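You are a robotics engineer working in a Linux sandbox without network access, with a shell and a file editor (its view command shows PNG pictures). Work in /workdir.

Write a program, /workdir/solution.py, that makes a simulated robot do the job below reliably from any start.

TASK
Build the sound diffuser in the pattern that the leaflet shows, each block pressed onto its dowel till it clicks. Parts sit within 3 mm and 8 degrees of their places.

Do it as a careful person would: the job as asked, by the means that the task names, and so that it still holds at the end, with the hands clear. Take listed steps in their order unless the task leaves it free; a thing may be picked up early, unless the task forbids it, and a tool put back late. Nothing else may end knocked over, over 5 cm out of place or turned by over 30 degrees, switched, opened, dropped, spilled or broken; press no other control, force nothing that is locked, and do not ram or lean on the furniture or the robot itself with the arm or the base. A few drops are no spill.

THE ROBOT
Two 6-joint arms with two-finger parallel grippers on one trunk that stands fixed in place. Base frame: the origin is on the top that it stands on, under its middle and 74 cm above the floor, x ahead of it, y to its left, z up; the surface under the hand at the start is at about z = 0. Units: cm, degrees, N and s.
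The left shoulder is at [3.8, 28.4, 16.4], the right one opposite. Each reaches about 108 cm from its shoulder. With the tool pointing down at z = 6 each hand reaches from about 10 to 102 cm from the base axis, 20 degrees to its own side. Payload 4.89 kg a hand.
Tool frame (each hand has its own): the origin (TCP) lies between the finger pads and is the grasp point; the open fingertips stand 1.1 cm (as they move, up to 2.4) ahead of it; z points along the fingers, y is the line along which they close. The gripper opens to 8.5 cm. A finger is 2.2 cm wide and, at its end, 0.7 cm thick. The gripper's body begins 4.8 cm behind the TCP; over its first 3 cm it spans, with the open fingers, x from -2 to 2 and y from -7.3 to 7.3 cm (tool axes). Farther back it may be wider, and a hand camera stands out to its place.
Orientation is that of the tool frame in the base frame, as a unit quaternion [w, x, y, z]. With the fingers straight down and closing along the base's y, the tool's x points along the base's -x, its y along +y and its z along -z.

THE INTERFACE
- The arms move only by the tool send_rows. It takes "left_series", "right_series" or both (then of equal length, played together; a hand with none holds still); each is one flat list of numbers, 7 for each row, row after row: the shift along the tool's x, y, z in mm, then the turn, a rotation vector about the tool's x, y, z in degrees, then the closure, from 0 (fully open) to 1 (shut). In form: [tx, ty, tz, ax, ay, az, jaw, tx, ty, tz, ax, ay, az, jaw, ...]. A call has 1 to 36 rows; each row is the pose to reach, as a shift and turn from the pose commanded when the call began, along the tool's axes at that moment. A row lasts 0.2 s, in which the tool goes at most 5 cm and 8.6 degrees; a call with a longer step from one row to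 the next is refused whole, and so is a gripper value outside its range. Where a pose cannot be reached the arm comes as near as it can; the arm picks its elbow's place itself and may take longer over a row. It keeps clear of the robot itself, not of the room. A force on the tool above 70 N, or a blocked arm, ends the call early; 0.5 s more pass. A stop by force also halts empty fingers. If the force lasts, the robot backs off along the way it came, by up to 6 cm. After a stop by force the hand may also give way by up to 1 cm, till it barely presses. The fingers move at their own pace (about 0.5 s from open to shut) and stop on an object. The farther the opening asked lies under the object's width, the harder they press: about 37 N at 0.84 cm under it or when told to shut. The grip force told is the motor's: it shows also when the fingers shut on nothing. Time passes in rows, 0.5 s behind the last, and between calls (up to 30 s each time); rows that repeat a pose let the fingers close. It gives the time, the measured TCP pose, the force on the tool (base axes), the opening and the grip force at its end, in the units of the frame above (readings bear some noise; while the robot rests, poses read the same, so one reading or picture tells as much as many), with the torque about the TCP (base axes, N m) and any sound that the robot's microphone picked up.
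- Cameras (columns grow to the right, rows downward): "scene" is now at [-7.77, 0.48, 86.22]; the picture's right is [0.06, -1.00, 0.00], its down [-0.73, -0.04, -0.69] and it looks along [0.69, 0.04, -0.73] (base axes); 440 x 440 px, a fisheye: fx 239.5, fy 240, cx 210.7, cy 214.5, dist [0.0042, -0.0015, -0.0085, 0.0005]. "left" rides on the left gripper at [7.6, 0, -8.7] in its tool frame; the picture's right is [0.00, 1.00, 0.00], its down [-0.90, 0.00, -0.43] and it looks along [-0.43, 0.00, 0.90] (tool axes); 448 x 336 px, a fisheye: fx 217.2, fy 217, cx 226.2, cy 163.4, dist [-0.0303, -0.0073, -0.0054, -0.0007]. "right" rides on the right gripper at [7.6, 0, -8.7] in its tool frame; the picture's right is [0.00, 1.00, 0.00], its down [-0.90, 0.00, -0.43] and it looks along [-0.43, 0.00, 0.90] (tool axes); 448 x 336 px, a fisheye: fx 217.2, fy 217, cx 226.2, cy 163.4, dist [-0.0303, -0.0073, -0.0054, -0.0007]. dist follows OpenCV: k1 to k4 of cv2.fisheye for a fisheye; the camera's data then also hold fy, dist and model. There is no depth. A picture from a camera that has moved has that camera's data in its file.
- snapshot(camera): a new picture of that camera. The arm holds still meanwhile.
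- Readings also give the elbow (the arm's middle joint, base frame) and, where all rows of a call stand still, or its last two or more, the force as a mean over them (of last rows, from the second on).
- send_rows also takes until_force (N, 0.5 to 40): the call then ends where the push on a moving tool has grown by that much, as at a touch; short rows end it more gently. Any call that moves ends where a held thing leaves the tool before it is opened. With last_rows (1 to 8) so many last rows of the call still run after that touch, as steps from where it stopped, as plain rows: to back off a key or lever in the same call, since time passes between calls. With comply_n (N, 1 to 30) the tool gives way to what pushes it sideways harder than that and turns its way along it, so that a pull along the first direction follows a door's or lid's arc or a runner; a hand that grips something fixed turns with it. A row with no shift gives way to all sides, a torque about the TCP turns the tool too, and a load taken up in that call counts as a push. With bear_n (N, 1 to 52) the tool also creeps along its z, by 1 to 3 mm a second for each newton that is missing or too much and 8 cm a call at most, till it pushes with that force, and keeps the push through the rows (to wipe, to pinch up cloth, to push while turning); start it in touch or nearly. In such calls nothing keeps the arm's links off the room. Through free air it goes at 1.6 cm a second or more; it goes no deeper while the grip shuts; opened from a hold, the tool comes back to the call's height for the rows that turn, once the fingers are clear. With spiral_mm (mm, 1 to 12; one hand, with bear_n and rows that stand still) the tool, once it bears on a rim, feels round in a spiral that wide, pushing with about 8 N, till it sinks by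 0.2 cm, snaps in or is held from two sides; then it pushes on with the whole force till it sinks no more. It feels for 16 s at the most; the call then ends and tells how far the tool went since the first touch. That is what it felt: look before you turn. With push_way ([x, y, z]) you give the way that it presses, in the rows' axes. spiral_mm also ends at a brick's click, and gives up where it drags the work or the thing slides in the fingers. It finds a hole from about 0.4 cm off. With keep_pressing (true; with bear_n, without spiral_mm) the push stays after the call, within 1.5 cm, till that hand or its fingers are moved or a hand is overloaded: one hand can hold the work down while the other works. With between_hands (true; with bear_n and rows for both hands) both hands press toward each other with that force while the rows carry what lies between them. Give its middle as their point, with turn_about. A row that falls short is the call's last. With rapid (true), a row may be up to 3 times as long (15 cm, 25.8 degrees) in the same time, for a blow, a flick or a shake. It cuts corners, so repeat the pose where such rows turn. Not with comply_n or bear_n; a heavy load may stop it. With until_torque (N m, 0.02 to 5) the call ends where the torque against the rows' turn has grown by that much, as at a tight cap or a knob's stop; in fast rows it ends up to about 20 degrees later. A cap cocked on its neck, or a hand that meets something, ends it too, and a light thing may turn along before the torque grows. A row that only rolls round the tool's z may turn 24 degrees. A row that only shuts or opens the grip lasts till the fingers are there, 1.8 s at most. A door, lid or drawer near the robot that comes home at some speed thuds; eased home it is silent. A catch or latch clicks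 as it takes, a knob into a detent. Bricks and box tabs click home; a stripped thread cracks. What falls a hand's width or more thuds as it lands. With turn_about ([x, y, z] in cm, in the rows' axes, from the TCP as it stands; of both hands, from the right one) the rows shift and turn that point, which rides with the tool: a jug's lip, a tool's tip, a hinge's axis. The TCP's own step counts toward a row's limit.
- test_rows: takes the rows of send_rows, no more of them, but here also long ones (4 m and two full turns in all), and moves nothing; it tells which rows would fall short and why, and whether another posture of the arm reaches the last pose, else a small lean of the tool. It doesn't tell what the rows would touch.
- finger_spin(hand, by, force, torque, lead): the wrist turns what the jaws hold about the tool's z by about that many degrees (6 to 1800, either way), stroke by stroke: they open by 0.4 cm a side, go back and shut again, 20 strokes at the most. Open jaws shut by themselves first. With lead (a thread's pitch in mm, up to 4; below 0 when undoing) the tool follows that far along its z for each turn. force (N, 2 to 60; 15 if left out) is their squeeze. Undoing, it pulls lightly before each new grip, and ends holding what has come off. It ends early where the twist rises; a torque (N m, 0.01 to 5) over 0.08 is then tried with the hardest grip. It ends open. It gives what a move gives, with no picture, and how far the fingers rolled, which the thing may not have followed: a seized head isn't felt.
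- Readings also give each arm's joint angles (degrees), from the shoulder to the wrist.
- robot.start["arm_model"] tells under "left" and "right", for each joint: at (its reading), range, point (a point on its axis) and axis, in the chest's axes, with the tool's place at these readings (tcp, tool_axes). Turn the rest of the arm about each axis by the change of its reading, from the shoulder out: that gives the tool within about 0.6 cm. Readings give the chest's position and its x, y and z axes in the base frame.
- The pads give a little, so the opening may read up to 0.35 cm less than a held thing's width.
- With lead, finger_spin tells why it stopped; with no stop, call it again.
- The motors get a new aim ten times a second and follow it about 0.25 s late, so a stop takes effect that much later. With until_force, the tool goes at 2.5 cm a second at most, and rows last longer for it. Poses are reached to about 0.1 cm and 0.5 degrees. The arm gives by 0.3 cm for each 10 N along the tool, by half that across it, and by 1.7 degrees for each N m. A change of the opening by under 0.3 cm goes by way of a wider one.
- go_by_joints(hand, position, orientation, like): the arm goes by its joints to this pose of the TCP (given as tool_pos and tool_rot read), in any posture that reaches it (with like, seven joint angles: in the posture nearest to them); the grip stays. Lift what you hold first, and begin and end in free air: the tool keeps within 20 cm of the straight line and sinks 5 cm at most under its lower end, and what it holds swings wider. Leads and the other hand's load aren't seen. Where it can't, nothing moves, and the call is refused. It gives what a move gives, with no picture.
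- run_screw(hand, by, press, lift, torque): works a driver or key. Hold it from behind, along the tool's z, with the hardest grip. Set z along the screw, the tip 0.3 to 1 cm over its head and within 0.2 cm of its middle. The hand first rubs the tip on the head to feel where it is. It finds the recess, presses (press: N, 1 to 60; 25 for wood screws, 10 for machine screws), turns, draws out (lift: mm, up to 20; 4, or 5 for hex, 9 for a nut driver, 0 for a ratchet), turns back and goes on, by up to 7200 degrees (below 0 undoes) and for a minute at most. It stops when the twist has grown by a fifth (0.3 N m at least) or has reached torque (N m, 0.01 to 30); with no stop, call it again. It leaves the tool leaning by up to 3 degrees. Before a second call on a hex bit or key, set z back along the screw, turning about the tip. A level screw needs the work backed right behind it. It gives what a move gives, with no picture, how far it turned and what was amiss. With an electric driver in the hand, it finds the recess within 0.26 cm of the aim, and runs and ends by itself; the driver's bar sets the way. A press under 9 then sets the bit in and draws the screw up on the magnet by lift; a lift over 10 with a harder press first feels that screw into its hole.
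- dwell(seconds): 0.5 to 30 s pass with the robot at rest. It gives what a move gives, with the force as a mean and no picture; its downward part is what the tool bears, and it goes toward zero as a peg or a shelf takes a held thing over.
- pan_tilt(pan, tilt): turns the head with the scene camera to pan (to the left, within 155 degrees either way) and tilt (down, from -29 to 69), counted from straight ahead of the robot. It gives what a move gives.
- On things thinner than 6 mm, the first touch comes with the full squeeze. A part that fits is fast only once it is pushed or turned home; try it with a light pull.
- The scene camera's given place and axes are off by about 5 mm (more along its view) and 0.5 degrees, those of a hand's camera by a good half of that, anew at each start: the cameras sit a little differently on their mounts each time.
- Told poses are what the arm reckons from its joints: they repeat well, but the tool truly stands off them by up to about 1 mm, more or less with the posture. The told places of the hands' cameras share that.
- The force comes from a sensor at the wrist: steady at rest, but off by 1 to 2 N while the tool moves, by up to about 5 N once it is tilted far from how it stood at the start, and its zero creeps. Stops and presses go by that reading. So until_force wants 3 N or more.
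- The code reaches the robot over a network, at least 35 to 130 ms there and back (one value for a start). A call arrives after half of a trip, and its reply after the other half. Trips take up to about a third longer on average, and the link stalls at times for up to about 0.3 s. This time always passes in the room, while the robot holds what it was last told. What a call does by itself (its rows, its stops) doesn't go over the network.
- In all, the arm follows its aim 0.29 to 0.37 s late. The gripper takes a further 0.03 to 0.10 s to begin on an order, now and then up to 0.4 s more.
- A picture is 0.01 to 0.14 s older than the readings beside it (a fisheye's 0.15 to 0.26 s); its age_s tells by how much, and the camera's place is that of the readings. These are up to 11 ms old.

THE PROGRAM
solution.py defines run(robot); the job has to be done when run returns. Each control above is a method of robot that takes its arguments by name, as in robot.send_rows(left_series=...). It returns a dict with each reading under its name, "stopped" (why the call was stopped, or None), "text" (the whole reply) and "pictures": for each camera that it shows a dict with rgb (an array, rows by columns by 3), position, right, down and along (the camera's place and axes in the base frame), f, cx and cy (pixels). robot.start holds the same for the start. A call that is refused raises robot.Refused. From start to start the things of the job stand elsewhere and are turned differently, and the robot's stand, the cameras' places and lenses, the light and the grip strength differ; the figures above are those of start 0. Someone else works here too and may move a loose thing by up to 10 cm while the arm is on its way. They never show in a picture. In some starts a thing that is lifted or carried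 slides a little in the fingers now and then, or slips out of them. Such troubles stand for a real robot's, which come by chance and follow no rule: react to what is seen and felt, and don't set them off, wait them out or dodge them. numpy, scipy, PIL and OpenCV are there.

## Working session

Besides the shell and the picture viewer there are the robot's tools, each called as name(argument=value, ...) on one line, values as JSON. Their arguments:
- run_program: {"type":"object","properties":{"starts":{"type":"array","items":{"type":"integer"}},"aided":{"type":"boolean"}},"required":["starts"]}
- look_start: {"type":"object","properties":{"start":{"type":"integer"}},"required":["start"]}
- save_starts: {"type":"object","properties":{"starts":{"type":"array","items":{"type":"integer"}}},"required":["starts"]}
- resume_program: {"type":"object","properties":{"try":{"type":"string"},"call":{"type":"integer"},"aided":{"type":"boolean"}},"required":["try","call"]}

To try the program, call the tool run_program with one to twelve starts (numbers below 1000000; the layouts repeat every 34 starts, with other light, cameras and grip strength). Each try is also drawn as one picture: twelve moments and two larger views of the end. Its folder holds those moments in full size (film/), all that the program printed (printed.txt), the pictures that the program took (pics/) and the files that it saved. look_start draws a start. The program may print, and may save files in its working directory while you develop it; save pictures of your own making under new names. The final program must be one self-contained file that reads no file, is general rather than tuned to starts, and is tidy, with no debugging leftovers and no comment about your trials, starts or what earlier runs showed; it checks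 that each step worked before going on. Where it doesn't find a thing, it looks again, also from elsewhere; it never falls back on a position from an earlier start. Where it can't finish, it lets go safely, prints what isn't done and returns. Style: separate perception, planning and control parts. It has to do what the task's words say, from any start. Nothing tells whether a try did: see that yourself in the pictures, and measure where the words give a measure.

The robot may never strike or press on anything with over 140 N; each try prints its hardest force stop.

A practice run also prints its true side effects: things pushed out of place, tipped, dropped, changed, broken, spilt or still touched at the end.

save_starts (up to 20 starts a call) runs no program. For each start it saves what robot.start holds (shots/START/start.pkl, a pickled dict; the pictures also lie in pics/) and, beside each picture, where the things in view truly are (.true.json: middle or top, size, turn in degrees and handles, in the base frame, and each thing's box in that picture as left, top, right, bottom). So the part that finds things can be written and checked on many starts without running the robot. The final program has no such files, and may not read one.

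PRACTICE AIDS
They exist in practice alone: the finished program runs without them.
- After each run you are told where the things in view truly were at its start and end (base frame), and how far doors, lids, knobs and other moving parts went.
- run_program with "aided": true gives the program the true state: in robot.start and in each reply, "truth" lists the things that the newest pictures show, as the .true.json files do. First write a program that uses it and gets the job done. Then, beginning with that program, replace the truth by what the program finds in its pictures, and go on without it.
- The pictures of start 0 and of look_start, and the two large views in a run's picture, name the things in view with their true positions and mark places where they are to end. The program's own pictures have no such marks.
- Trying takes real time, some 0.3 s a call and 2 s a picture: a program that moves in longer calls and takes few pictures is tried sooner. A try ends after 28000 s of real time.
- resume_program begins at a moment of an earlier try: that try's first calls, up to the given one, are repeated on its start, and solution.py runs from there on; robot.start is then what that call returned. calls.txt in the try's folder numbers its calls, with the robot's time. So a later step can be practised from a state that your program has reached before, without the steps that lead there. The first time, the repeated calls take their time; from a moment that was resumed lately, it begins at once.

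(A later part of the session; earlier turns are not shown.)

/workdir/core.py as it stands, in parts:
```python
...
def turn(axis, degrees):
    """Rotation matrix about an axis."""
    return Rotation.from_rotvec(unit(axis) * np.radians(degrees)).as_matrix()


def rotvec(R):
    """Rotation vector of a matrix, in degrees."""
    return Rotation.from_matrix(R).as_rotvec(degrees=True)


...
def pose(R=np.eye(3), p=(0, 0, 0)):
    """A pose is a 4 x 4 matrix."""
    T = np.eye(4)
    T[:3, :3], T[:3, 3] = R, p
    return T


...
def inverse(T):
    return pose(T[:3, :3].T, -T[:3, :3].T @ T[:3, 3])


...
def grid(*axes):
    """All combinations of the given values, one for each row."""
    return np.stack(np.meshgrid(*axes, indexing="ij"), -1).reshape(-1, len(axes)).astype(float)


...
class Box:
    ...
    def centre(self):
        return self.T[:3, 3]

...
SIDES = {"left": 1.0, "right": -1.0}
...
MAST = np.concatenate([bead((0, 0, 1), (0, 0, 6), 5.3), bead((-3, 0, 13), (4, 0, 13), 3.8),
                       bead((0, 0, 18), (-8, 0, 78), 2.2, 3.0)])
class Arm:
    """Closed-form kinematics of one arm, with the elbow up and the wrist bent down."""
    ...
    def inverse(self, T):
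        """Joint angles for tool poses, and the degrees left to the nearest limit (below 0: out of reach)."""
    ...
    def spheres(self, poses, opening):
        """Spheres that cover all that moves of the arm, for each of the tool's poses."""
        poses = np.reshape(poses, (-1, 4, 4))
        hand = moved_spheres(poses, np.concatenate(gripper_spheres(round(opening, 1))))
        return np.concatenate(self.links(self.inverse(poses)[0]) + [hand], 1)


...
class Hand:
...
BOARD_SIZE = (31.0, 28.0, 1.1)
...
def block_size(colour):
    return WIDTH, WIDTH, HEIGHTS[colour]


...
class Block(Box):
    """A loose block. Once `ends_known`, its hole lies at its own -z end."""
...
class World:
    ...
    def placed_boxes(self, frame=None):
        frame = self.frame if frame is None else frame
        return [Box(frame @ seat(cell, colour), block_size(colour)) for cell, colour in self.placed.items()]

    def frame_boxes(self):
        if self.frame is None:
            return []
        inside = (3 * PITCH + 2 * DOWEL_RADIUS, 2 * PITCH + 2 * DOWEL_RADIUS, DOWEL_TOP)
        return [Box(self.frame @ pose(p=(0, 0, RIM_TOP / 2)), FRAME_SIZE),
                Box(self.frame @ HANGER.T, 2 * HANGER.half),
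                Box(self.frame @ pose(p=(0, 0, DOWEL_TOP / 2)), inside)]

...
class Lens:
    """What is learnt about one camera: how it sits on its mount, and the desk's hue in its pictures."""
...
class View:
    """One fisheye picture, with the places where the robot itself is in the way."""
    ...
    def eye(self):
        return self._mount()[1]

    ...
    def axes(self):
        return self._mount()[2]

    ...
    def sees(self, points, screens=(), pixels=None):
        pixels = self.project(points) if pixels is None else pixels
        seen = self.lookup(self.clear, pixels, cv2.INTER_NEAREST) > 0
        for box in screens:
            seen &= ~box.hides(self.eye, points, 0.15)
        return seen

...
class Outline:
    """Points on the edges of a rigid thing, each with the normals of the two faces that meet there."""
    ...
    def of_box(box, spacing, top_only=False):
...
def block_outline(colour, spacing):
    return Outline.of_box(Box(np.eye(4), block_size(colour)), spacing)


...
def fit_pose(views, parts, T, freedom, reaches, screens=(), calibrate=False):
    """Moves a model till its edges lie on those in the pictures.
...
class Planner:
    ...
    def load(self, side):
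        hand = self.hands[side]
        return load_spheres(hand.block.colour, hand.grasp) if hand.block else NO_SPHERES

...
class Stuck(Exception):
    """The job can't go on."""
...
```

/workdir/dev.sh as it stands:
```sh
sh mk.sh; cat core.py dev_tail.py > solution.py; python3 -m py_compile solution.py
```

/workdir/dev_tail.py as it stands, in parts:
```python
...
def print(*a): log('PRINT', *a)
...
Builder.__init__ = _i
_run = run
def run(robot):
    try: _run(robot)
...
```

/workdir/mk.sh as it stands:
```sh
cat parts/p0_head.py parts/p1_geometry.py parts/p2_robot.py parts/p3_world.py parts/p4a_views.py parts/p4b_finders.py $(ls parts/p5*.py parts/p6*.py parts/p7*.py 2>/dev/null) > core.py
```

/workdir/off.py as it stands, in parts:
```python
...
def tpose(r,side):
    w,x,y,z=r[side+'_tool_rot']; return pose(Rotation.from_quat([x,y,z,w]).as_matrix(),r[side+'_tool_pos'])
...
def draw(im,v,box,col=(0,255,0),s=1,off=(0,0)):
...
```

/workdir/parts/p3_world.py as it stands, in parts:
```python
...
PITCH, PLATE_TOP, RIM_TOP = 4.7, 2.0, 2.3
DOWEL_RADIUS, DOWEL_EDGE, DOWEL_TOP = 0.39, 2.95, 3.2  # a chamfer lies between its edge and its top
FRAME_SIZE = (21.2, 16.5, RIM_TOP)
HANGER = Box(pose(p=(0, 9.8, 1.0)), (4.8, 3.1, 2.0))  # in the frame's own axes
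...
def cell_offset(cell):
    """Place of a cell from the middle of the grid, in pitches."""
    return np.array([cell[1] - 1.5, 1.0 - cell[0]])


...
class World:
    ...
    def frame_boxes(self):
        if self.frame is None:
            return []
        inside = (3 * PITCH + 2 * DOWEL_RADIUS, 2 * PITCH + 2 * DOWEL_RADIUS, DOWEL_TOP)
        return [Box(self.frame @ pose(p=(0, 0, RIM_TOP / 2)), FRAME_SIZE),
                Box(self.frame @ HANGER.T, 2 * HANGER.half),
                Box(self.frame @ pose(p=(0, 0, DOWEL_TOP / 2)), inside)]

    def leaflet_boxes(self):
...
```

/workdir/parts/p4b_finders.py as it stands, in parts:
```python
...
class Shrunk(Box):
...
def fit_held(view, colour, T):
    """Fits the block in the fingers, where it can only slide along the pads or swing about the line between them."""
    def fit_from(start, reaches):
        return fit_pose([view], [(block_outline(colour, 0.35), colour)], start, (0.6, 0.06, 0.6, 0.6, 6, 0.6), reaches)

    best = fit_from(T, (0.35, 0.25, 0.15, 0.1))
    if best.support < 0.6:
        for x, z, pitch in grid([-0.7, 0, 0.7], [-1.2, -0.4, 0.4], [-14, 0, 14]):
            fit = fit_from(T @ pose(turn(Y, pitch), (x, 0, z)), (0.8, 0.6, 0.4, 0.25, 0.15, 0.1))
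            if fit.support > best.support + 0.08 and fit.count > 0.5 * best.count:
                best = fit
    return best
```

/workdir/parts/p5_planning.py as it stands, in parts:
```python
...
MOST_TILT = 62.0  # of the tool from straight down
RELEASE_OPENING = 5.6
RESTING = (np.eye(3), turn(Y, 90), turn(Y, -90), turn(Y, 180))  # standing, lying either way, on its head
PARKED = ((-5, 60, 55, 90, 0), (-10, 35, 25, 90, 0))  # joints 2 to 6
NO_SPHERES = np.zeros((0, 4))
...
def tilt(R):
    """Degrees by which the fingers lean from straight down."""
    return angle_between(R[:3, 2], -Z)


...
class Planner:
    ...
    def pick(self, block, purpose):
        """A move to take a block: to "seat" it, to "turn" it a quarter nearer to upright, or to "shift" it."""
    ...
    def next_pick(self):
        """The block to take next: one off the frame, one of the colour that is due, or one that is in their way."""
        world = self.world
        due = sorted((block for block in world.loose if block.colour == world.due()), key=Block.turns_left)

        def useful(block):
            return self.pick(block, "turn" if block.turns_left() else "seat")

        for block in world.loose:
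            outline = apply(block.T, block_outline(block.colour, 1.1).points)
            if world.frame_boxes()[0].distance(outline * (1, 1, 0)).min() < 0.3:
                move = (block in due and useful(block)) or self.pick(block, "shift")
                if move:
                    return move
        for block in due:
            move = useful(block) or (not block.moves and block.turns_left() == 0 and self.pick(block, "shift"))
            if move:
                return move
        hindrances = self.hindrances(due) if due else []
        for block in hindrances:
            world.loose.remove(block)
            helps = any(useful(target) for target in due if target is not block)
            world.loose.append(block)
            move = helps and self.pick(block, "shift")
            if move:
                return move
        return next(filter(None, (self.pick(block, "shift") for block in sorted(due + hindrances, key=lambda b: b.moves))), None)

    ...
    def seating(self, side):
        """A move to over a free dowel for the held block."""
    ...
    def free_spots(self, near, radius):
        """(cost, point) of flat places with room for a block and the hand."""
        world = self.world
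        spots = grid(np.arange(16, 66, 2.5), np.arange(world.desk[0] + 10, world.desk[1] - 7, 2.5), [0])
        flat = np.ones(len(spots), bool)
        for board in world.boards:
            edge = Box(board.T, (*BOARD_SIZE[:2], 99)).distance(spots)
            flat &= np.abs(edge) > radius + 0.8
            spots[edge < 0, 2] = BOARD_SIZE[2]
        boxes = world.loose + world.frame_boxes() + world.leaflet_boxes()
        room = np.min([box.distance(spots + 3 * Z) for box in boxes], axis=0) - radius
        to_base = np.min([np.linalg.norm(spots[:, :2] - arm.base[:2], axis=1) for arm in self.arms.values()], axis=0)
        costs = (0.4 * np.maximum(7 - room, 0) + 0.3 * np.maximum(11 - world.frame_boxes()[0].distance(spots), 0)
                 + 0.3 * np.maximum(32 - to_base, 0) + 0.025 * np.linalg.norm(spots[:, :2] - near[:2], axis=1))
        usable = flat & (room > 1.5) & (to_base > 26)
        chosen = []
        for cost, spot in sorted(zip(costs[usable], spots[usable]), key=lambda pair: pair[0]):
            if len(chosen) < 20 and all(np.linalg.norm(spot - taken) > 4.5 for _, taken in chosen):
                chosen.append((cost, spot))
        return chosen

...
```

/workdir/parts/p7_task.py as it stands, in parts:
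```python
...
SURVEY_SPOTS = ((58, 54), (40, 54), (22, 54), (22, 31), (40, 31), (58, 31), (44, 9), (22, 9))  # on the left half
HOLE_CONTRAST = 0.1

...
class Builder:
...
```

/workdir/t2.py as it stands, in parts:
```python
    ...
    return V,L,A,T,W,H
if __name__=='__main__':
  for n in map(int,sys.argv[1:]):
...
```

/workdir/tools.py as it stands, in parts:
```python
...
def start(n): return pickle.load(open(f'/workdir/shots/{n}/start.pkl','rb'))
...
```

```bash
cd /workdir && ls runs | tail -5; ls runs/009_start0 | head; sed 's/array//g; s/np.float64//g' runs/009_start0/log.txt | sed -n 1,110p | cut -c1-210
```

```text
008_start24
008_start25
008_start28
008_start7
009_start0
calls.txt
dev.pkl
film
film.png
log.txt
pics
printed.txt
solution.py
[16 p8] shoulders ['blue[ 27.78 -34.82   5.42] t4 s0.43', 'black[36.23 29.42  6.71] t0 s0.50', 'black[ 22.18 -16.43   6.2 ] t0 s0.50', 'black[ 33.08 -59.43   4.88] t77 s0.47'] [((-126.0), (126.0)), ((-126.0), (
[87 p27] look_at [22.68 -0.15  2.  ] 25 3 of 3
[112 p30] look_at [22.68 -0.15  2.  ] 25 3 of 3
[112 p30] add None {}
[112 p30] survey ((-58.0), (59.0)) [22.76  0.24] 26.5 aoabecubabecubaoecubaoab [([ 0.14, -0.13, -0.06]), ([ 0.16, -0.13,  0.08]), ([0., 0., 0.])] 
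   orange[44.96 12.93  2.75] t0 s1.00
   orange[ 40.42 -42.15   3.85] t0 s0.90
   orange[ 51.89 -34.1    3.15] t18 s0.87
   blue[54.76 32.92  2.25] t90 s1.02
   blue[27.74 42.13  5.1 ] t0 s0.97
   blue[ 27.6  -34.94   5.1 ] t0 s0.88
   black[ 56.93 -25.5    2.25] t90 s0.96
   black[36.37 29.93  6.35] t0 s0.90
   black[ 22.46 -16.24   6.35] t0 s0.90
   cream[37.68 46.38  2.6 ] t0 s0.96
   cream[23.86 31.33  2.6 ] t0 s0.94
   cream[ 15.76 -17.21   1.94] t16 s0.83
[112 p30] pick ('left', 'cream[37.68 46.38  2.6 ] t0 s0.96', 7.4, 'tilt', 0, 'pitch', 0) 0.5s
[132 p31]   hole cream 1 0.038 t 0
[132 p31] tracked cream[37.62 46.34  2.6 ] t0 s0.96 True 8
[132 p31] pick ('left', 'cream[37.62 46.34  2.6 ] t0 s0.96', 7.4, 'tilt', 0, 'pitch', 0) 0.5s
[143 p32]   held cream 0.79 59 [ 0.03  0.01 -0.02] [-0.01  0.19  0.05]
[143 p32] NO SEATING [-0.04 -0.01  1.26] [ 0.01 -0.19 -0.05]
[143 p32] set_down (([41.01, 41.96,  3.86]), 0) 0.1s
[146 p33]   held cream 0.89 60 [-0.05  0.   -0.01] [-0.08 -1.49  0.12]
[146 p33] set_down (([41.01, 42.05,  3.87]), 1) 0.1s
[151 p33]   send l {'until_force': 4} p [41.03, 42.04, 3.85] F [0.8, 0.4, 0.0] w 4.48 stopped in row 15 (left hand): the force on the tool changed None
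[156 p33] pick ('left', 'cream[23.86 31.33  2.6 ] t0 s0.94', 7.4, 'tilt', 15, 'pitch', 15) 0.5s
[162 p34]   hole cream 1 -0.021 t 0
[162 p34] tracked cream[23.8  31.29  2.6 ] t0 s0.94 True 8
[162 p34] pick ('left', 'cream[23.8  31.29  2.6 ] t0 s0.94', 7.4, 'tilt', 15, 'pitch', 15) 0.5s
[174 p35]   held cream 0.89 65 [ 0.04 -0.01 -0.19] [ 0.08 -0.26 -0.18]
[174 p35] NO SEATING [0.29 0.02 1.93] [-0.1  15.26  0.17]
[174 p35] set_down (([53.63, 49.76,  3.43]), 15) 0.2s
[178 p36]   held cream 0.8 64 [-0.09  0.02 -0.07] [-0.   -0.19 -0.01]
[178 p36] set_down (([53.7 , 49.83,  3.5 ]), 15) 0.1s
[184 p36]   send l {'until_force': 4} p [53.63, 49.9, 3.35] F [0.6, 0.3, 2.0] w 4.51 stopped in row 16 (left hand): the force on the tool changed None
[189 p36] pick ('right', 'cream[ 15.76 -17.21   1.94] t16 s0.83', 7.4, 'tilt', 2, 'pitch', 15) 0.5s
[197 p37]   hole cream 1 -0.0 t 16
[197 p37] tracked cream[ 15.78 -17.15   2.02] t16 s0.83 True 8
[197 p37] pick ('right', 'cream[ 15.78 -17.15   2.02] t16 s0.83', 6.4, 'tilt', 2, 'pitch', 15) 0.5s
[208 p38]   held cream 1.0 62 [ 0.12  0.06 -0.17] [ 0.08  0.36 -0.13]
[208 p38] NO SEATING [ 0.19 -0.06  1.37] [-0.1  14.64  0.12]
[208 p38] set_down (([ 36.05, -20.69,   3.97]), 15) 0.2s
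[213 p39]   held cream 0.93 63 [ 0.01 -0.04 -0.24] [0.01 0.87 0.07]
[213 p39] set_down (([ 36.06, -20.65,   4.21]), 14) 0.2s
[218 p39]   send r {'until_force': 4} p [36.01, -20.7, 4.01] F [0.5, 0.8, 0.4] w 4.48 stopped in row 16 (right hand): the force on the tool change None
[223 p39] pick ('right', 'black[ 22.46 -16.24   6.35] t0 s0.90', 7.4, 'tilt', 0, 'pitch', 0) 6.1s
[233 p40]   hole black 1 0.013 t 0
[233 p40] tracked black[ 22.48 -16.2    6.35] t0 s0.90 True 8
[233 p40] pick ('right', 'black[ 22.48 -16.2    6.35] t0 s0.90', 7.4, 'tilt', 0, 'pitch', 0) 6.5s
[250 p40]   send r {} p [22.53, -16.24, 21.99] F [0.2, 0.7, -0.1] w 0.0 stopped in row 7 (right hand): the held thing left the tool; None
[250 p40] PRINT Trying again: the right hand didn't arrive: stopped in row 7 (right hand): the held thing left the tool; the commanded pose is now the measured one
[250 p40] PRINT A black block has slipped out of the right hand.
[269 p43] look_at [ 22.52 -16.25   3.  ] 36 3 of 3
[269 p43]   frame (([-0.02,  0.06]), 0.04) 0.89
[269 p43] add [ 22.52 -16.25   3.  ] {}
[269 p43] pick ('right', 'black[24.17 -9.83  4.25] t66 s0.98', 7.4, 'tilt', 34, 'pitch', 32) 0.2s
[274 p44] look_at [20.72 -5.74  6.62] 19 1 of 1
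[274 p44]   hole black 1 -0.013 t 66
[274 p44] tracked black[24.21 -9.79  4.21] t66 s0.98 True 4
[274 p44] pick ('right', 'black[24.21 -9.79  4.21] t66 s0.98', 7.4, 'tilt', 35, 'pitch', 32) 0.2s
[278 p45] tracked black[24.25 -9.81  4.14] t67 s0.98 True 5
[278 p45] pick ('right', 'black[24.25 -9.81  4.14] t67 s0.98', 7.4, 'tilt', 35, 'pitch', 32) 0.1s
[289 p46]   held black 0.97 90 [ 0.06  0.01 -0.03] [0.13 0.16 0.06]
[289 p46] set_down (([ 43.87, -11.13,   9.28]), 32) 0.1s
[294 p47]   held black 1.0 73 [-0.02 -0.04 -0.11] [ 0.15  0.49 -0.  ]
[294 p47] set_down (([ 43.83, -11.17,   9.38]), 33) 0.1s
[299 p47]   send r {'until_force': 4} p [43.88, -11.14, 9.32] F [0.0, 1.1, -0.6] w 4.48 stopped in row 16 (right hand): the force on the tool change None
[304 p47] pick ('left', 'blue[27.74 42.13  5.1 ] t0 s0.97', 7.4, 'tilt', 15, 'pitch', 15) 6.4s
[320 p48]   hole blue 1 0.054 t 0
[320 p48] tracked blue[27.78 42.11  5.1 ] t0 s0.97 True 8
[320 p48] pick ('left', 'blue[27.78 42.11  5.1 ] t0 s0.97', 7.4, 'tilt', 15, 'pitch', 15) 6.3s
[337 p49]   held blue 0.98 91 [-0.31 -0.03 -0.04] [-0.1   0.08 -0.12]
[337 p49] set_down (([63.79, 42.55,  7.44]), 15) 0.1s
[341 p50]   held blue 1.0 91 [ 0.   -0.    0.04] [-0.1  -0.13 -0.  ]
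[341 p50] set_down (([63.79, 42.56,  7.39]), 15) 0.1s
[347 p50]   send l {'until_force': 4} p [63.78, 42.47, 7.36] F [0.9, 0.2, 1.1] w 4.48 stopped in row 16 (left hand): the force on the tool changed None
[352 p50] pick ('right', 'blue[ 27.6  -34.94   5.1 ] t0 s0.88', 7.4, 'tilt', 15, 'pitch', 15) 6.5s
[366 p51]   hole blue 1 0.048 t 0
[366 p51] tracked blue[ 27.74 -34.98   5.1 ] t0 s0.88 True 8
[366 p51] pick ('right', 'blue[ 27.74 -34.98   5.1 ] t0 s0.88', 7.4, 'tilt', 15, 'pitch', 15) 6.4s
[382 p52]   held blue 0.89 91 [ 0.12  0.1  -0.24] [ 0.08  0.51 -0.16]
[382 p52] set_down (([ 53.69, -48.  ,   7.64]), 14) 0.1s
[386 p53]   held blue 0.97 91 [ 0.02 -0.03 -0.03] [ 0.03 -0.24  0.04]
[386 p53] set_down (([ 53.68, -47.97,   7.66]), 15) 0.1s
[392 p53]   send r {'until_force': 4} p [53.67, -47.96, 7.42] F [0.6, 0.0, -0.2] w 4.48 stopped in row 17 (right hand): the force on the tool change None
[397 p53] pick ('left', 'black[36.37 29.93  6.35] t0 s0.90', 7.4, 'tilt', 0, 'pitch', 0) 5.3s
[409 p54]   hole black 1 0.001 t 0
[409 p54] tracked black[36.37 29.91  6.35] t0 s0.90 True 8
[409 p54] pick ('left', 'black[36.37 29.91  6.35] t0 s0.90', 7.4, 'tilt', 0, 'pitch', 0) 5.5s
[425 p55]   held black 0.99 103 [-0.02  0.04 -0.13] [ 0.24 -0.49 -0.18]
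[425 p55] set_down (([36.05, 29.54, 11.17]), 1) 0.1s
[428 p56]   held black 0.97 103 [ 0.03 -0.01 -0.03] [ 0.13 -0.01 -0.07]
[428 p56] set_down (([36.01, 29.53, 11.2 ]), 1) 0.1s
[433 p56]   send l {'until_force': 4} p [36.02, 29.52, 11.08] F [-0.3, -0.3, 1.1] w 4.48 stopped in row 16 (left hand): the force on the tool changed None
[438 p56] pick ('right', 'cream[ 35.95 -20.55   2.6 ] t0 s0.83', 7.4, 'tilt', 0, 'pitch', 0) 5.2s
[450 p57]   hole cream 1 0.006 t 0
[450 p57] tracked cream[ 35.98 -20.37   2.6 ] t0 s0.83 True 1
[450 p57] pick ('right', 'cream[ 35.98 -20.37   2.6 ] t0 s0.83', 7.4, 'tilt', 0, 'pitch', 0) 5.4s
[466 p58]   held cream 0.79 59 [ 0.12  0.07 -0.13] [ 0.01  1.52 -0.04]
[466 p58] NO SEATING [-0.16 -0.07  1.36] [-0.01 -1.52  0.04]
[466 p58] set_down (([ 38.39, -23.14,   3.96]), 2) 0.2s
[469 p59]   held cream 0.92 60 [-0.01  0.04  0.01] [ 0.   -0.09 -0.01]
[469 p59] set_down (([ 38.42, -23.16,   3.95]), 1) 0.1s
[474 p59]   send r {'until_force': 4} p [38.42, -23.24, 3.88] F [0.4, 0.3, 0.5] w 4.48 stopped in row 16 (right hand): the force on the tool change None
[480 p59] pick ('left', 'cream[41.02 41.99  2.6 ] t0 s0.96', 7.4, 'tilt', 0, 'pitch', 0) 5.5s
[493 p60]   hole cream 1 0.026 t 0
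[493 p60] tracked cream[41.03 42.    2.6 ] t0 s0.96 True 1
[493 p60] pick ('left', 'cream[41.03 42.    2.6 ] t0 s0.96', 7.4, 'tilt', 0, 'pitch', 0) 5.0s
```

```bash
cd /workdir && sed -n 118,135p runs/009_start0/calls.txt | cut -c1-400
```

```text
118 220.1 s send_rows
119 222.1 s send_rows
120 223.2 s send_rows
121 232.8 s send_rows
122 232.9 s snapshot
123 240.8 s send_rows
124 241.9 s send_rows
125 245.8 s send_rows
126 247.8 s send_rows
127 250.0 s send_rows
128 250.9 s send_rows
129 252.4 s send_rows
130 254.2 s send_rows
131 254.3 s snapshot
132 257.9 s send_rows
133 260.1 s send_rows
134 260.1 s snapshot
135 263.6 s send_rows
```

```bash
cd /workdir && cat off.py | head -60; sed 's/array//g; s/np.float64//g' runs/009_start0/log.txt | grep held | tr -d '[]' | awk '{ if ($4=="held" || $3=="held") print }' | awk '{z=$9; if (z<-0.3||z>0.3||$7>0.3||$7<-0.3||$11>3||$11<-3) print}' | head -60
```

```text
from core import *; import tools, pickle, time, sys
def tpose(r,side):
    w,x,y,z=r[side+'_tool_rot']; return pose(Rotation.from_quat([x,y,z,w]).as_matrix(),r[side+'_tool_pos'])
def load(path,st=None):
    S=pickle.load(open(path+'/shots.pkl','rb')); st=st or tools.start(0)
    arms={s:Arm(s,st) for s in SIDES}; lenses={c:Lens() for c in ('left','right','scene')}; V=[]
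    for s in S:
        r=s['reading']; sp=np.concatenate([MAST]+[arms[k].spheres(tpose(r,k),r[k+'_grip_width'])[0] for k in SIDES]+[a.foot for a in arms.values()])
        v=View(s['pic'],lenses[s['cam']],sp); v.tag=s['tag']; v.cam=s['cam']; v.reading=r; V.append(v)
    for c,l in lenses.items():
        vs=[v for v in V if v.cam==c and v.tag in('survey','scene','scan')]
        if vs: l.learn_hue(vs)
    return V,lenses,arms
def draw(im,v,box,col=(0,255,0),s=1,off=(0,0)):
    C=box.corners()
    for i in range(8):
        for j in range(i):
            if bin(i^j).count('1')==1:
                p=(v.project(C[i]+np.linspace(0,1,6)[:,None]*(C[j]-C[i]))-off+.5)*s-.5
                cv2.polylines(im,[(p*16).astype(np.int32)],False,col,1,cv2.LINE_AA,4)
    return im
337 p49   held blue 0.98 91 -0.31 -0.03 -0.04 -0.1   0.08 -0.12
1096 p106   held black 0.99 105  0.18  0.08 -0.44  0.08  0.67 -0.11
1757 p163   held cream 0.69 62 -0.01  0.01 -0.7  -0.02  3.79  0.02
1760 p164   held cream 0.91 64 -0.03  0.   -0.13 -0.12 -4.05  0.11
2809 p258   held cream 0.74 64  0.    0.08 -0.99  0.03 -2.98 -0.12
3081 p281   held cream 0.89 65  0.05  0.01 -1.01  0.33  3.1  -0.33
3089 p282   held cream 0.71 64 -0.08  0.06 -0.43 -0.03  7.26 -0.08
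3098 p283   held cream 0.71 63  0.04 -0.03 -0.09 -0.07 -8.67  0.18
3460 p319   held blue 0.98 89  0.59 -0.    0.02  0.19 -0.29  0.01
3756 p347   held cream 0.93 62 -0.03  0.02 -0.38  0.   -0.78 -0.07
3820 p352   held black 0.94 102  0.06  0.01 -0.36 -0.13  0.28 -0.07
```

```bash
cd /workdir && cat > dv.py <<'EOF'
from core import *; import tools, pickle, time, sys, glob
from off import tpose, draw
np.set_printoptions(precision=2, suppress=True, linewidth=200)
class Run:
    def __init__(s, name):
        s.path=glob.glob('runs/'+name)[0]; s.D=pickle.load(open(s.path+'/dev.pkl','rb')); s.S=s.D['shots']
        st=tools.start(0); s.arms={k:Arm(k,st) for k in SIDES}
    def view(s,i):
        sh=s.S[i]; r=sh['reading']; pic=dict(sh['pic']); pic['rgb']=cv2.imdecode(sh['png'],1)
        sp=np.concatenate([MAST]+[s.arms[k].spheres(tpose(r,k),r[k+'_grip_width'])[0] for k in SIDES]+[a.foot for a in s.arms.values()])
        if not hasattr(s,'lenses'):
            s.lenses={}
            for c,(e,h) in s.D['state']['lenses'].items():
                l=Lens(); l.error=e; l.hue=h; s.lenses[c]=l
        v=View(pic,s.lenses[sh['cam']],sp); v.cam=sh['cam']; v.reading=r; v.state=sh['state']; v.n=i; return v
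    def world(s,i=None):
        st=s.D['state'] if i is None else s.S[i]['state']; w=World(); w.frame=st['frame']; w.sheet=st['sheet']; w.desk=st['desk']
        w.boards=[Box(T,BOARD_SIZE) for T in st['boards']]; w.pattern=dict(st['pattern']); w.placed=dict(st['placed'])
        for c,T,ek,m in st['loose']:
            b=Block(c,T); b.ends_known=ek; b.moves=m; w.loose.append(b)
        return w
    def planner(s,i=None):
        st=s.D['state'] if i is None else s.S[i]['state']; w=s.world(i)
        hands={k:Hand(T,o,Block(c,np.eye(4)) if c else None,g) for k,(T,o,c,g) in st['hands'].items()}
        p=Planner(s.arms,hands,w); p.hold_yaw=False; return p
    def img(s,i,sc=1,boxes=True):
        v=s.view(i); im=np.ascontiguousarray(cv2.resize(v.rgb.astype(np.uint8),None,fx=sc,fy=sc,interpolation=cv2.INTER_CUBIC))
        if boxes:
            w=s.world(i)
            for b in w.loose+w.placed_boxes()+w.frame_boxes()[:1]:
                if v.sees(b.centre[None]).all() or True:
                    if (b.centre-v.eye)@v.axes[2]>2: draw(im,v,b,(0,255,0),sc)
            for k,(T,o,c,g) in v.state['hands'].items():
                if c: draw(im,v,Box(tpose(v.reading,k)@inverse(g),block_size(c)),(255,0,255),sc)
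        cv2.putText(im,f"{i} {v.cam} t={v.reading['t']:.0f}",(4,14),0,0.45,(255,255,0),1); return im
def save(ims,path,cols=3):
    h=max(i.shape[0] for i in ims); w=max(i.shape[1] for i in ims); rows=(len(ims)+cols-1)//cols
    M=np.zeros((rows*h,cols*w,3),np.uint8)
    for k,i in enumerate(ims): M[k//cols*h:k//cols*h+i.shape[0],k%cols*w:k%cols*w+i.shape[1]]=i
    cv2.imwrite(path,M[...,::-1])
if __name__=='__main__':
    R=Run(sys.argv[1]); save([R.img(int(i),1,sys.argv[2]=='b') for i in sys.argv[3:]],'v/a.png',min(3,len(sys.argv)-3))
EOF
cat > t3.py <<'EOF'
from dv import *
import core
R=Run('009_start0')
# first held shots (just after the lift) of blocks that stood level: nominal grasp is known
idx=[i for i,s in enumerate(R.S) if s['cam']!='scene' and s['state']['hands'][s['cam']][2] and not (R.S[i-1]['cam']!='scene' and R.S[i-1]['state']['hands'][R.S[i-1]['cam']][2])]
print(len(idx))
V=[R.view(i) for i in idx[:70]]
for inset in (0,0.03,0.06):
  for pp in (6,1,0.5):
    out={}
    for v in V:
        T,o,c,g=v.state['hands'][v.cam]; T0=tpose(v.reading,v.cam)@inverse(g)
        ol=Outline.of_box(Box(np.eye(4),np.array(block_size(c))-2*inset),0.35)
        f=fit_pose([v],[(ol,c)],T0,(0.6,0.06,0.6,0.6,pp,0.6),(0.35,0.25,0.15,0.1))
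        D=inverse(T0)@f.T; out.setdefault(c,[]).append([*D[:3,3],*rotvec(D[:3,:3]),f.support])
    for c,a in out.items():
        a=np.array(a); print(inset,pp,c,len(a),'med',np.median(a,0),'mad',1.48*np.median(np.abs(a-np.median(a,0)),0))
EOF
sh mk.sh; python3 t3.py
```

```text
99
0 6 cream 34 med [ 0.03  0.01 -0.05  0.01  0.18 -0.03  0.89] mad [0.05 0.03 0.09 0.03 0.89 0.09 0.07]
0 6 black 20 med [ 0.05  0.04 -0.13  0.07  0.06 -0.1   0.98] mad [0.06 0.04 0.15 0.18 0.87 0.13 0.01]
0 6 blue 16 med [-0.04  0.03 -0.   -0.03 -0.58 -0.04  0.96] mad [0.05 0.02 0.1  0.21 0.35 0.09 0.04]
0 1 cream 34 med [ 0.03  0.01 -0.05  0.01  0.09 -0.02  0.89] mad [0.06 0.03 0.08 0.05 0.47 0.07 0.07]
0 1 black 20 med [ 0.05  0.04 -0.14  0.08  0.01 -0.1   0.98] mad [0.06 0.04 0.15 0.17 0.9  0.12 0.01]
0 1 blue 16 med [-0.04  0.03 -0.   -0.03 -0.4  -0.04  0.94] mad [0.04 0.02 0.1  0.22 0.47 0.08 0.03]
0 0.5 cream 34 med [ 0.03  0.01 -0.05  0.01  0.   -0.02  0.89] mad [0.06 0.04 0.07 0.05 0.15 0.06 0.07]
0 0.5 black 20 med [ 0.05  0.04 -0.14  0.08 -0.01 -0.09  0.98] mad [0.05 0.04 0.15 0.19 0.72 0.13 0.01]
0 0.5 blue 16 med [-0.03  0.03 -0.   -0.03 -0.16 -0.04  0.94] mad [0.04 0.02 0.1  0.23 0.22 0.09 0.03]
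0.03 6 cream 34 med [-0.08  0.02  0.1   0.01  0.27 -0.01  0.89] mad [0.07 0.03 0.08 0.04 0.82 0.09 0.07]
0.03 6 black 20 med [-0.04  0.04 -0.05  0.08 -0.01 -0.1   0.98] mad [0.06 0.04 0.07 0.19 0.87 0.13 0.01]
0.03 6 blue 16 med [ 0.03  0.03  0.08 -0.06 -0.48 -0.03  0.95] mad [0.07 0.02 0.05 0.24 0.39 0.1  0.04]
0.03 1 cream 34 med [-0.08  0.02  0.1   0.01  0.08 -0.01  0.9 ] mad [0.06 0.03 0.07 0.04 0.42 0.07 0.06]
0.03 1 black 20 med [-0.04  0.04 -0.05  0.08 -0.   -0.09  0.98] mad [0.06 0.04 0.07 0.2  0.81 0.14 0.01]
0.03 1 blue 16 med [ 0.04  0.03  0.08 -0.06 -0.33 -0.03  0.95] mad [0.07 0.02 0.05 0.24 0.44 0.1  0.04]
0.03 0.5 cream 34 med [-0.08  0.02  0.11  0.02 -0.   -0.01  0.9 ] mad [0.07 0.04 0.07 0.04 0.14 0.06 0.07]
0.03 0.5 black 20 med [-0.05  0.04 -0.04  0.08  0.   -0.09  0.98] mad [0.05 0.04 0.06 0.2  0.62 0.11 0.01]
0.03 0.5 blue 16 med [ 0.04  0.03  0.08 -0.06 -0.17 -0.03  0.95] mad [0.08 0.02 0.06 0.24 0.28 0.08 0.04]
0.06 6 cream 34 med [-0.19  0.02  0.25  0.01  0.34 -0.01  0.89] mad [0.07 0.04 0.08 0.05 1.01 0.1  0.07]
0.06 6 black 20 med [-0.14  0.04  0.07  0.07  0.14 -0.09  0.98] mad [0.07 0.04 0.13 0.2  0.83 0.15 0.01]
0.06 6 blue 16 med [ 0.11  0.03  0.19 -0.1  -0.4  -0.03  0.95] mad [0.14 0.02 0.05 0.25 0.52 0.1  0.04]
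0.06 1 cream 34 med [-0.2   0.02  0.25  0.02  0.03 -0.01  0.89] mad [0.07 0.04 0.07 0.04 0.49 0.06 0.06]
0.06 1 black 20 med [-0.14  0.04  0.07  0.07  0.12 -0.09  0.98] mad [0.05 0.04 0.12 0.19 0.7  0.14 0.01]
0.06 1 blue 16 med [ 0.11  0.03  0.19 -0.1  -0.29 -0.03  0.95] mad [0.14 0.02 0.05 0.26 0.47 0.1  0.04]
0.06 0.5 cream 34 med [-0.2   0.02  0.26  0.01 -0.01 -0.01  0.89] mad [0.07 0.04 0.07 0.04 0.13 0.06 0.07]
0.06 0.5 black 20 med [-0.15  0.04  0.08  0.07  0.1  -0.09  0.98] mad [0.05 0.04 0.11 0.2  0.49 0.12 0.01]
0.06 0.5 blue 16 med [ 0.11  0.03  0.18 -0.1  -0.13 -0.04  0.95] mad [0.15 0.02 0.05 0.27 0.22 0.1  0.03]
```

```bash
cd /workdir && python3 - <<'EOF'
import re
def sub(path, a, b):
    s=open(path).read(); assert s.count(a)==1, (path, a, s.count(a)); open(path,'w').write(s.replace(a,b))
sub('parts/p3_world.py', '''        if self.frame is None:
            return []
        inside = (3 * PITCH + 2 * DOWEL_RADIUS, 2 * PITCH + 2 * DOWEL_RADIUS, DOWEL_TOP)
        return [Box(self.frame @ pose(p=(0, 0, RIM_TOP / 2)), FRAME_SIZE),
                Box(self.frame @ HANGER.T, 2 * HANGER.half),
                Box(self.frame @ pose(p=(0, 0, DOWEL_TOP / 2)), inside)]
''', '''        """The plate, its hanger and the free dowels."""
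        if self.frame is None:
            return []
        dowels = [Box(self.frame @ pose(p=(*PITCH * cell_offset(cell), DOWEL_TOP / 2)), (2 * DOWEL_RADIUS, 2 * DOWEL_RADIUS, DOWEL_TOP))
                  for cell in CELLS if cell not in self.placed]
        return [Box(self.frame @ pose(p=(0, 0, RIM_TOP / 2)), FRAME_SIZE), Box(self.frame @ HANGER.T, 2 * HANGER.half), *dowels]
''')
sub('parts/p4b_finders.py', '''    def fit_from(start, reaches):
        return fit_pose([view], [(block_outline(colour, 0.35), colour)], start, (0.6, 0.06, 0.6, 0.6, 6, 0.6), reaches)

    best = fit_from(T, (0.35, 0.25, 0.15, 0.1))
    if best.support < 0.6:
        for x, z, pitch in grid([-0.7, 0, 0.7], [-1.2, -0.4, 0.4], [-14, 0, 14]):
            fit = fit_from(T @ pose(turn(Y, pitch), (x, 0, z)), (0.8, 0.6, 0.4, 0.25, 0.15, 0.1))
            if fit.support > best.support + 0.08 and fit.count > 0.5 * best.count:
                best = fit
    return best''', '''    def fit_from(start, swing, reaches):
        return fit_pose([view], [(block_outline(colour, 0.35), colour)], start, (0.6, 0.06, 0.6, 0.6, swing, 0.6), reaches)

    best = fit_from(T, 0.6, (0.35, 0.25, 0.15, 0.1))
    for swing, pitches, lead in ((0.6, [0], 0.02), (6, [-14, 0, 14], 0.1)):
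        if best.support < 0.8:
            fits = [fit_from(T @ pose(turn(Y, pitch), (x, 0, z)), swing, (0.8, 0.6, 0.4, 0.25, 0.15, 0.1))
                    for x, z, pitch in grid([-0.7, 0, 0.7], [-1.2, -0.4, 0.4], pitches)]
            rivals = [fit for fit in fits if fit.support > best.support + lead and fit.count > 0.5 * best.count]
            best = max(rivals, key=lambda fit: fit.support, default=best)
    return best''')
sub('parts/p7_task.py', 'HOLE_CONTRAST = 0.1', 'HOLE_CONTRAST = 0.2')
sub('parts/p5_planning.py', 'np.arange(16, 66, 2.5)', 'np.arange(16, 59, 2.5)')
sub('parts/p5_planning.py', '''        return next(filter(None, (self.pick(block, "shift") for block in sorted(due + hindrances, key=lambda b: b.moves))), None)''',
'''        movable = sorted((block for block in due + hindrances if block.moves < MOST_MOVES), key=lambda block: block.moves)
        return next(filter(None, (self.pick(block, "shift") for block in movable)), None)''')
sub('parts/p5_planning.py', "RELEASE_OPENING = 5.6\n", "RELEASE_OPENING = 5.6\nMOST_MOVES = 3  # of a block that is only set aside\n")
sub('dev_tail.py', "_run = run\n", '''_fetch = Builder.fetch
def _f(self):
    if self.body.reading['t'] > 1500: raise Stuck('DEV LIMIT')
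    return _fetch(self)
Builder.fetch = _f
_run = run
''')
EOF
sh dev.sh; cat > t4.py <<'EOF'
from dv import *
R=Run('009_start0')
for i in [int(a) for a in sys.argv[1:]]:
    v=R.view(i-1) ; v=R.view(i)
    T,o,c,g=v.state['hands'][v.cam]
    if not c: print(i,'none'); continue
    T0=tpose(v.reading,v.cam)@inverse(g); t=time.time()
    f=fit_held(v,c,T0); D=inverse(T0)@f.T; print(i,c,D[:3,3],rotvec(D[:3,:3]),round(f.support,2),f.count,'grasp pitch',round(tilt(inverse(f.T)@tpose(v.reading,v.cam)),1),round(time.time()-t,2))
EOF
python3 t4.py 105 162 163 257 280 281 282 318 346 351; python3 - <<'EOF'
import sys; sys.path.insert(0,'/workdir')
import os; os.chdir('/workdir')
from dv import *
R=Run('009_start0')
p=R.planner(31); t=time.time(); m=p.seating('left'); print(m and (m.cell, m.goal[:3,3]), time.time()-t, p.hands['left'].grasp[:3,3])
p=R.planner(30); t=time.time(); m=p.next_pick(); print(m.side, m.block.centre, (inverse(m.block.T)@m.goal)[:3,3], time.time()-t)
EOF
```

```text
105 black [ 0.18  0.08 -0.43] [ 0.09  0.56 -0.13] 0.98 105 grasp pitch 0.6 0.01
162 cream [-0.02  0.01 -0.77] [-0.05 -0.1  -0.01] 0.84 63 grasp pitch 0.1 0.01
163 cream [-0.04  0.01 -0.04] [-0.08 -0.02  0.1 ] 0.82 64 grasp pitch 3.8 0.0
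257 cream [ 0.    0.08 -0.98] [ 0.03 -3.14 -0.13] 0.75 65 grasp pitch 3.1 0.18
280 cream [ 0.05  0.02 -1.03] [ 0.26  0.26 -0.3 ] 0.87 64 grasp pitch 0.4 0.05
281 cream [-0.05  0.07 -0.6 ] [-0.05 -0.39 -0.05] 0.88 66 grasp pitch 2.7 0.0
282 cream [ 0.12 -0.04 -0.2 ] [-0.08 -8.4   0.19] 0.74 64 grasp pitch 2.0 0.2
318 blue [ 0.58 -0.    0.02] [ 0.2  -0.21  0.  ] 0.98 89 grasp pitch 89.1 0.01
346 cream [-0.03  0.03 -0.38] [-0.01 -0.31 -0.02] 0.91 63 grasp pitch 1.6 0.01
351 black [ 0.06  0.01 -0.36] [-0.14  0.21 -0.07] 0.94 102 grasp pitch 0.3 0.01
None 0.028003215789794922 [-0.    0.    1.24]
left [37.68 46.38  2.6 ] [0.   0.   1.79] 0.4747452735900879
```

run_program(starts=[1,3,5,0])

```text
start 1: the program ran to its end; ended at 380 s after 189 calls; force stops 0; side effects: dif block is still touched; picture: runs/010_start1/film.png
truly, at the start (base frame, cm): diffuser frame middle [23.7, -7.4, 1.6], turned 41.0 degrees; diffuser block middle [32.6, 26.9, 2.6], turned 60.0 degrees; diffuser block middle [37.8, -35.2, 2.6], turned 1.0 degrees; diffuser block middle [26.9, 38.3, 2.1], turned -3.0 degrees; diffuser block middle [40.1, 27.2, 5.1], turned 56.0 degrees; diffuser block middle [26.6, 19.7, 5.1], turned -175.0 degrees; diffuser block middle [29.5, -27.0, 3.9], turned 31.0 degrees; diffuser block middle [45.4, 2.5, 2.3], turned 3.0 degrees; diffuser block middle [42.6, -27.2, 6.4], turned 131.0 degrees; diffuser block middle [19.5, 14.0, 6.4], turned -95.0 degrees; diffuser block middle [44.6, -39.7, 6.4], turned 125.0 degrees; diffuser leaflet middle [62.5, -10.6, 13.3], turned -91.0 degrees; block board middle [33.5, 22.5, 0.6], turned -90.0 degrees; block board middle [32.9, -38.8, 0.6], turned -92.0 degrees
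truly, at the end (base frame, cm): diffuser frame middle [23.5, -7.5, 1.6], turned 41.0 degrees; diffuser block middle [22.3, -16.9, 3.5], turned 41.0 degrees; diffuser block middle [23.3, -3.6, 3.5], turned 131.0 degrees; diffuser block middle [22.8, -10.2, 3.5], turned 41.0 degrees; diffuser block middle [17.1, -47.2, 10.1], turned 153.0 degrees; diffuser block middle [40.1, 27.2, 5.1], turned 56.0 degrees; diffuser block middle [12.1, -30.4, 2.3], turned 59.0 degrees; diffuser block middle [26.6, 19.7, 5.1], turned -175.0 degrees; diffuser block middle [29.9, -4.1, 4.8], turned 41.0 degrees; diffuser block middle [45.4, 2.5, 2.3], turned 3.0 degrees; diffuser block middle [42.6, -27.2, 6.4], turned 131.0 degrees; diffuser block middle [19.5, 14.0, 6.4], turned -95.0 degrees; diffuser block middle [44.6, -39.7, 6.4], turned 125.0 degrees; block board middle [32.9, -38.8, 0.6], turned -92.0 degrees; film viewer take-up reel middle [26.2, -82.9, 26.0], turned to 0.0 degrees (shut 0.0, open 360.0)
truly, parts that move: film viewer take-up reel turns from 0 (shut) to 360 (open) degrees: 0 at the start, 0 to 0 on the way, 0 at the end

start 3: the program ran to its end; ended at 771 s after 393 calls; force stops 0; side effects: none; picture: runs/010_start3/film.png
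truly, at the start (base frame, cm): diffuser frame middle [33.3, -2.5, 1.6], turned -109.0 degrees; diffuser block middle [56.5, 35.8, 1.5], turned -2.0 degrees; diffuser block middle [23.2, -20.7, 2.6], turned -16.0 degrees; diffuser block middle [44.1, 17.2, 2.6], turned -35.0 degrees; diffuser block middle [56.7, -36.5, 3.3], turned -159.0 degrees; diffuser block middle [39.7, 30.7, 5.1], turned -111.0 degrees; diffuser block middle [29.8, -54.0, 2.3], turned 170.0 degrees; diffuser block middle [46.6, 40.8, 5.1], turned -162.0 degrees; diffuser block middle [28.2, -33.3, 3.9], turned 12.0 degrees; diffuser block middle [29.8, 44.1, 3.3], turned -109.0 degrees; diffuser block middle [40.2, -19.9, 6.4], turned 161.0 degrees; diffuser block middle [19.4, 35.7, 5.3], turned 103.0 degrees; diffuser block middle [50.8, -55.3, 2.3], turned -68.0 degrees; diffuser leaflet middle [67.6, -3.2, 13.3], turned -90.0 degrees; block board middle [38.5, -33.5, 0.6], turned -90.0 degrees; block board middle [38.5, 27.5, 0.6], turned -90.0 degrees
truly, at the end (base frame, cm): diffuser frame middle [33.0, -2.6, 1.6], turned -109.0 degrees; diffuser block middle [35.2, -5.8, 3.5], turned -19.0 degrees; diffuser block middle [32.3, 0.1, 3.5], turned -19.0 degrees; diffuser block middle [29.4, 6.1, 3.5], turned -19.0 degrees; diffuser block middle [38.3, 3.1, 4.8], turned 161.0 degrees; diffuser block middle [27.8, 1.7, 6.0], turned 161.0 degrees; diffuser block middle [30.8, -4.3, 6.0], turned -109.0 degrees; diffuser block middle [33.7, -10.3, 6.0], turned -109.0 degrees; diffuser block middle [26.3, -2.8, 4.8], turned 161.0 degrees; diffuser block middle [29.2, -8.7, 4.8], turned 71.0 degrees; diffuser block middle [33.8, 4.6, 7.3], turned -109.0 degrees; diffuser block middle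 [36.7, -1.4, 7.3], turned 161.0 degrees; diffuser block middle [58.4, -52.9, 2.3], turned -61.0 degrees
truly, parts that move: film viewer take-up reel turns from 0 (shut) to 360 (open) degrees: 0 at the start, 0 to 0 on the way, 0 at the end; gear table second top drawer slides from 0 (shut) to 400 (open) mm: 0 at the start, 0 to 0 on the way, 0 at the end

start 5: the program ran to its end; ended at 714 s after 336 calls; force stops 0; side effects: none; picture: runs/010_start5/film.png
truly, at the start (base frame, cm): diffuser frame middle [38.1, -4.4, 1.6], turned -86.0 degrees; diffuser block middle [20.9, 18.5, 2.3], turned 125.0 degrees; diffuser block middle [38.5, -40.1, 2.6], turned 163.0 degrees; diffuser block middle [37.5, 11.7, 2.2], turned -160.0 degrees; diffuser block middle [18.7, -28.0, 2.8], turned -111.0 degrees; diffuser block middle [26.6, 32.4, 5.1], turned -47.0 degrees; diffuser block middle [56.4, -40.8, 4.0], turned -1.0 degrees; diffuser block middle [40.5, 28.3, 5.1], turned -43.0 degrees; diffuser block middle [29.0, -20.9, 3.9], turned -30.0 degrees; diffuser block middle [38.2, 36.9, 3.9], turned 147.0 degrees; diffuser block middle [22.6, -6.8, 5.3], turned -39.0 degrees; diffuser block middle [49.7, 17.9, 6.4], turned 174.0 degrees; diffuser block middle [32.6, -30.2, 6.4], turned -157.0 degrees; block board middle [38.5, -33.5, 0.6], turned -90.0 degrees; diffuser leaflet middle [65.8, -8.3, 13.3], turned -92.0 degrees; block board middle [37.7, 27.2, 0.6], turned -90.0 degrees
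truly, at the end (base frame, cm): diffuser frame middle [37.8, -4.4, 1.6], turned -86.0 degrees; diffuser block middle [41.1, -6.5, 3.5], turned 95.0 degrees; diffuser block middle [36.1, -2.2, 3.5], turned -86.0 degrees; diffuser block middle [31.0, 2.1, 3.5], turned 94.0 degrees; diffuser block middle [36.8, -11.6, 4.8], turned 5.0 degrees; diffuser block middle [31.4, -2.6, 6.0], turned 4.0 degrees; diffuser block middle [36.4, -6.9, 6.0], turned 5.0 degrees; diffuser block middle [41.5, -11.2, 6.0], turned -175.0 degrees; diffuser block middle [40.4, 2.8, 4.8], turned 4.0 degrees; diffuser block middle [31.7, -7.2, 4.8], turned 95.0 degrees; diffuser block middle [32.1, -11.9, 7.3], turned -176.0 degrees; diffuser block middle [35.7, 2.5, 7.3], turned -86.0 degrees; diffuser block middle [40.8, -1.9, 7.3], turned -85.0 degrees
truly, parts that move: film viewer take-up reel turns from 0 (shut) to 360 (open) degrees: 0 at the start, 0 to 0 on the way, 0 at the end

start 0: the program ran to its end; ended at 711 s after 361 calls; force stops 0; side effects: none; picture: runs/010_start0/film.png
truly, at the start (base frame, cm): diffuser frame middle [22.1, 1.7, 1.6], turned 27.0 degrees; diffuser block middle [37.5, 46.4, 2.6], turned -179.0 degrees; diffuser block middle [15.8, -17.1, 2.0], turned -178.0 degrees; diffuser block middle [23.8, 31.3, 2.6], turned -21.0 degrees; diffuser block middle [52.0, -34.1, 3.3], turned -149.0 degrees; diffuser block middle [27.6, 42.1, 5.1], turned 37.0 degrees; diffuser block middle [27.8, -34.9, 5.1], turned -77.0 degrees; diffuser block middle [54.6, 32.9, 2.3], turned -35.0 degrees; diffuser block middle [40.5, -42.1, 3.9], turned 12.0 degrees; diffuser block middle [44.9, 13.0, 2.8], turned -154.0 degrees; diffuser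 block middle [22.5, -16.2, 6.4], turned 105.0 degrees; diffuser block middle [36.3, 29.9, 6.4], turned -14.0 degrees; diffuser block middle [57.0, -25.5, 2.3], turned -85.0 degrees; diffuser leaflet middle [62.4, 4.4, 13.3], turned -87.0 degrees; block board middle [33.5, 32.5, 0.6], turned -90.0 degrees; block board middle [33.5, -28.5, 0.6], turned -90.0 degrees
truly, at the end (base frame, cm): diffuser frame middle [22.0, 1.6, 1.6], turned 26.0 degrees; diffuser block middle [20.6, -0.9, 3.5], turned 26.0 degrees; diffuser block middle [18.5, -7.2, 3.5], turned 117.0 degrees; diffuser block middle [22.7, 5.4, 3.5], turned 26.0 degrees; diffuser block middle [26.9, -3.0, 4.8], turned -154.0 degrees; diffuser block middle [22.7, -5.1, 6.0], turned -64.0 degrees; diffuser block middle [26.9, 7.5, 6.0], turned 27.0 degrees; diffuser block middle [55.9, 37.0, 2.3], turned -120.0 degrees; diffuser block middle [29.0, 3.3, 4.8], turned 27.0 degrees; diffuser block middle [14.3, 1.3, 4.8], turned 27.0 degrees; diffuser block middle [31.1, -20.6, 6.4], turned 90.0 degrees; diffuser block middle [36.3, 29.9, 6.4], turned -14.0 degrees; diffuser block middle [57.0, -25.5, 2.3], turned -85.0 degrees
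truly, parts that move: film viewer take-up reel turns from 0 (shut) to 360 (open) degrees: 0 at the start, 0 to 0 on the way, 0 at the end
```

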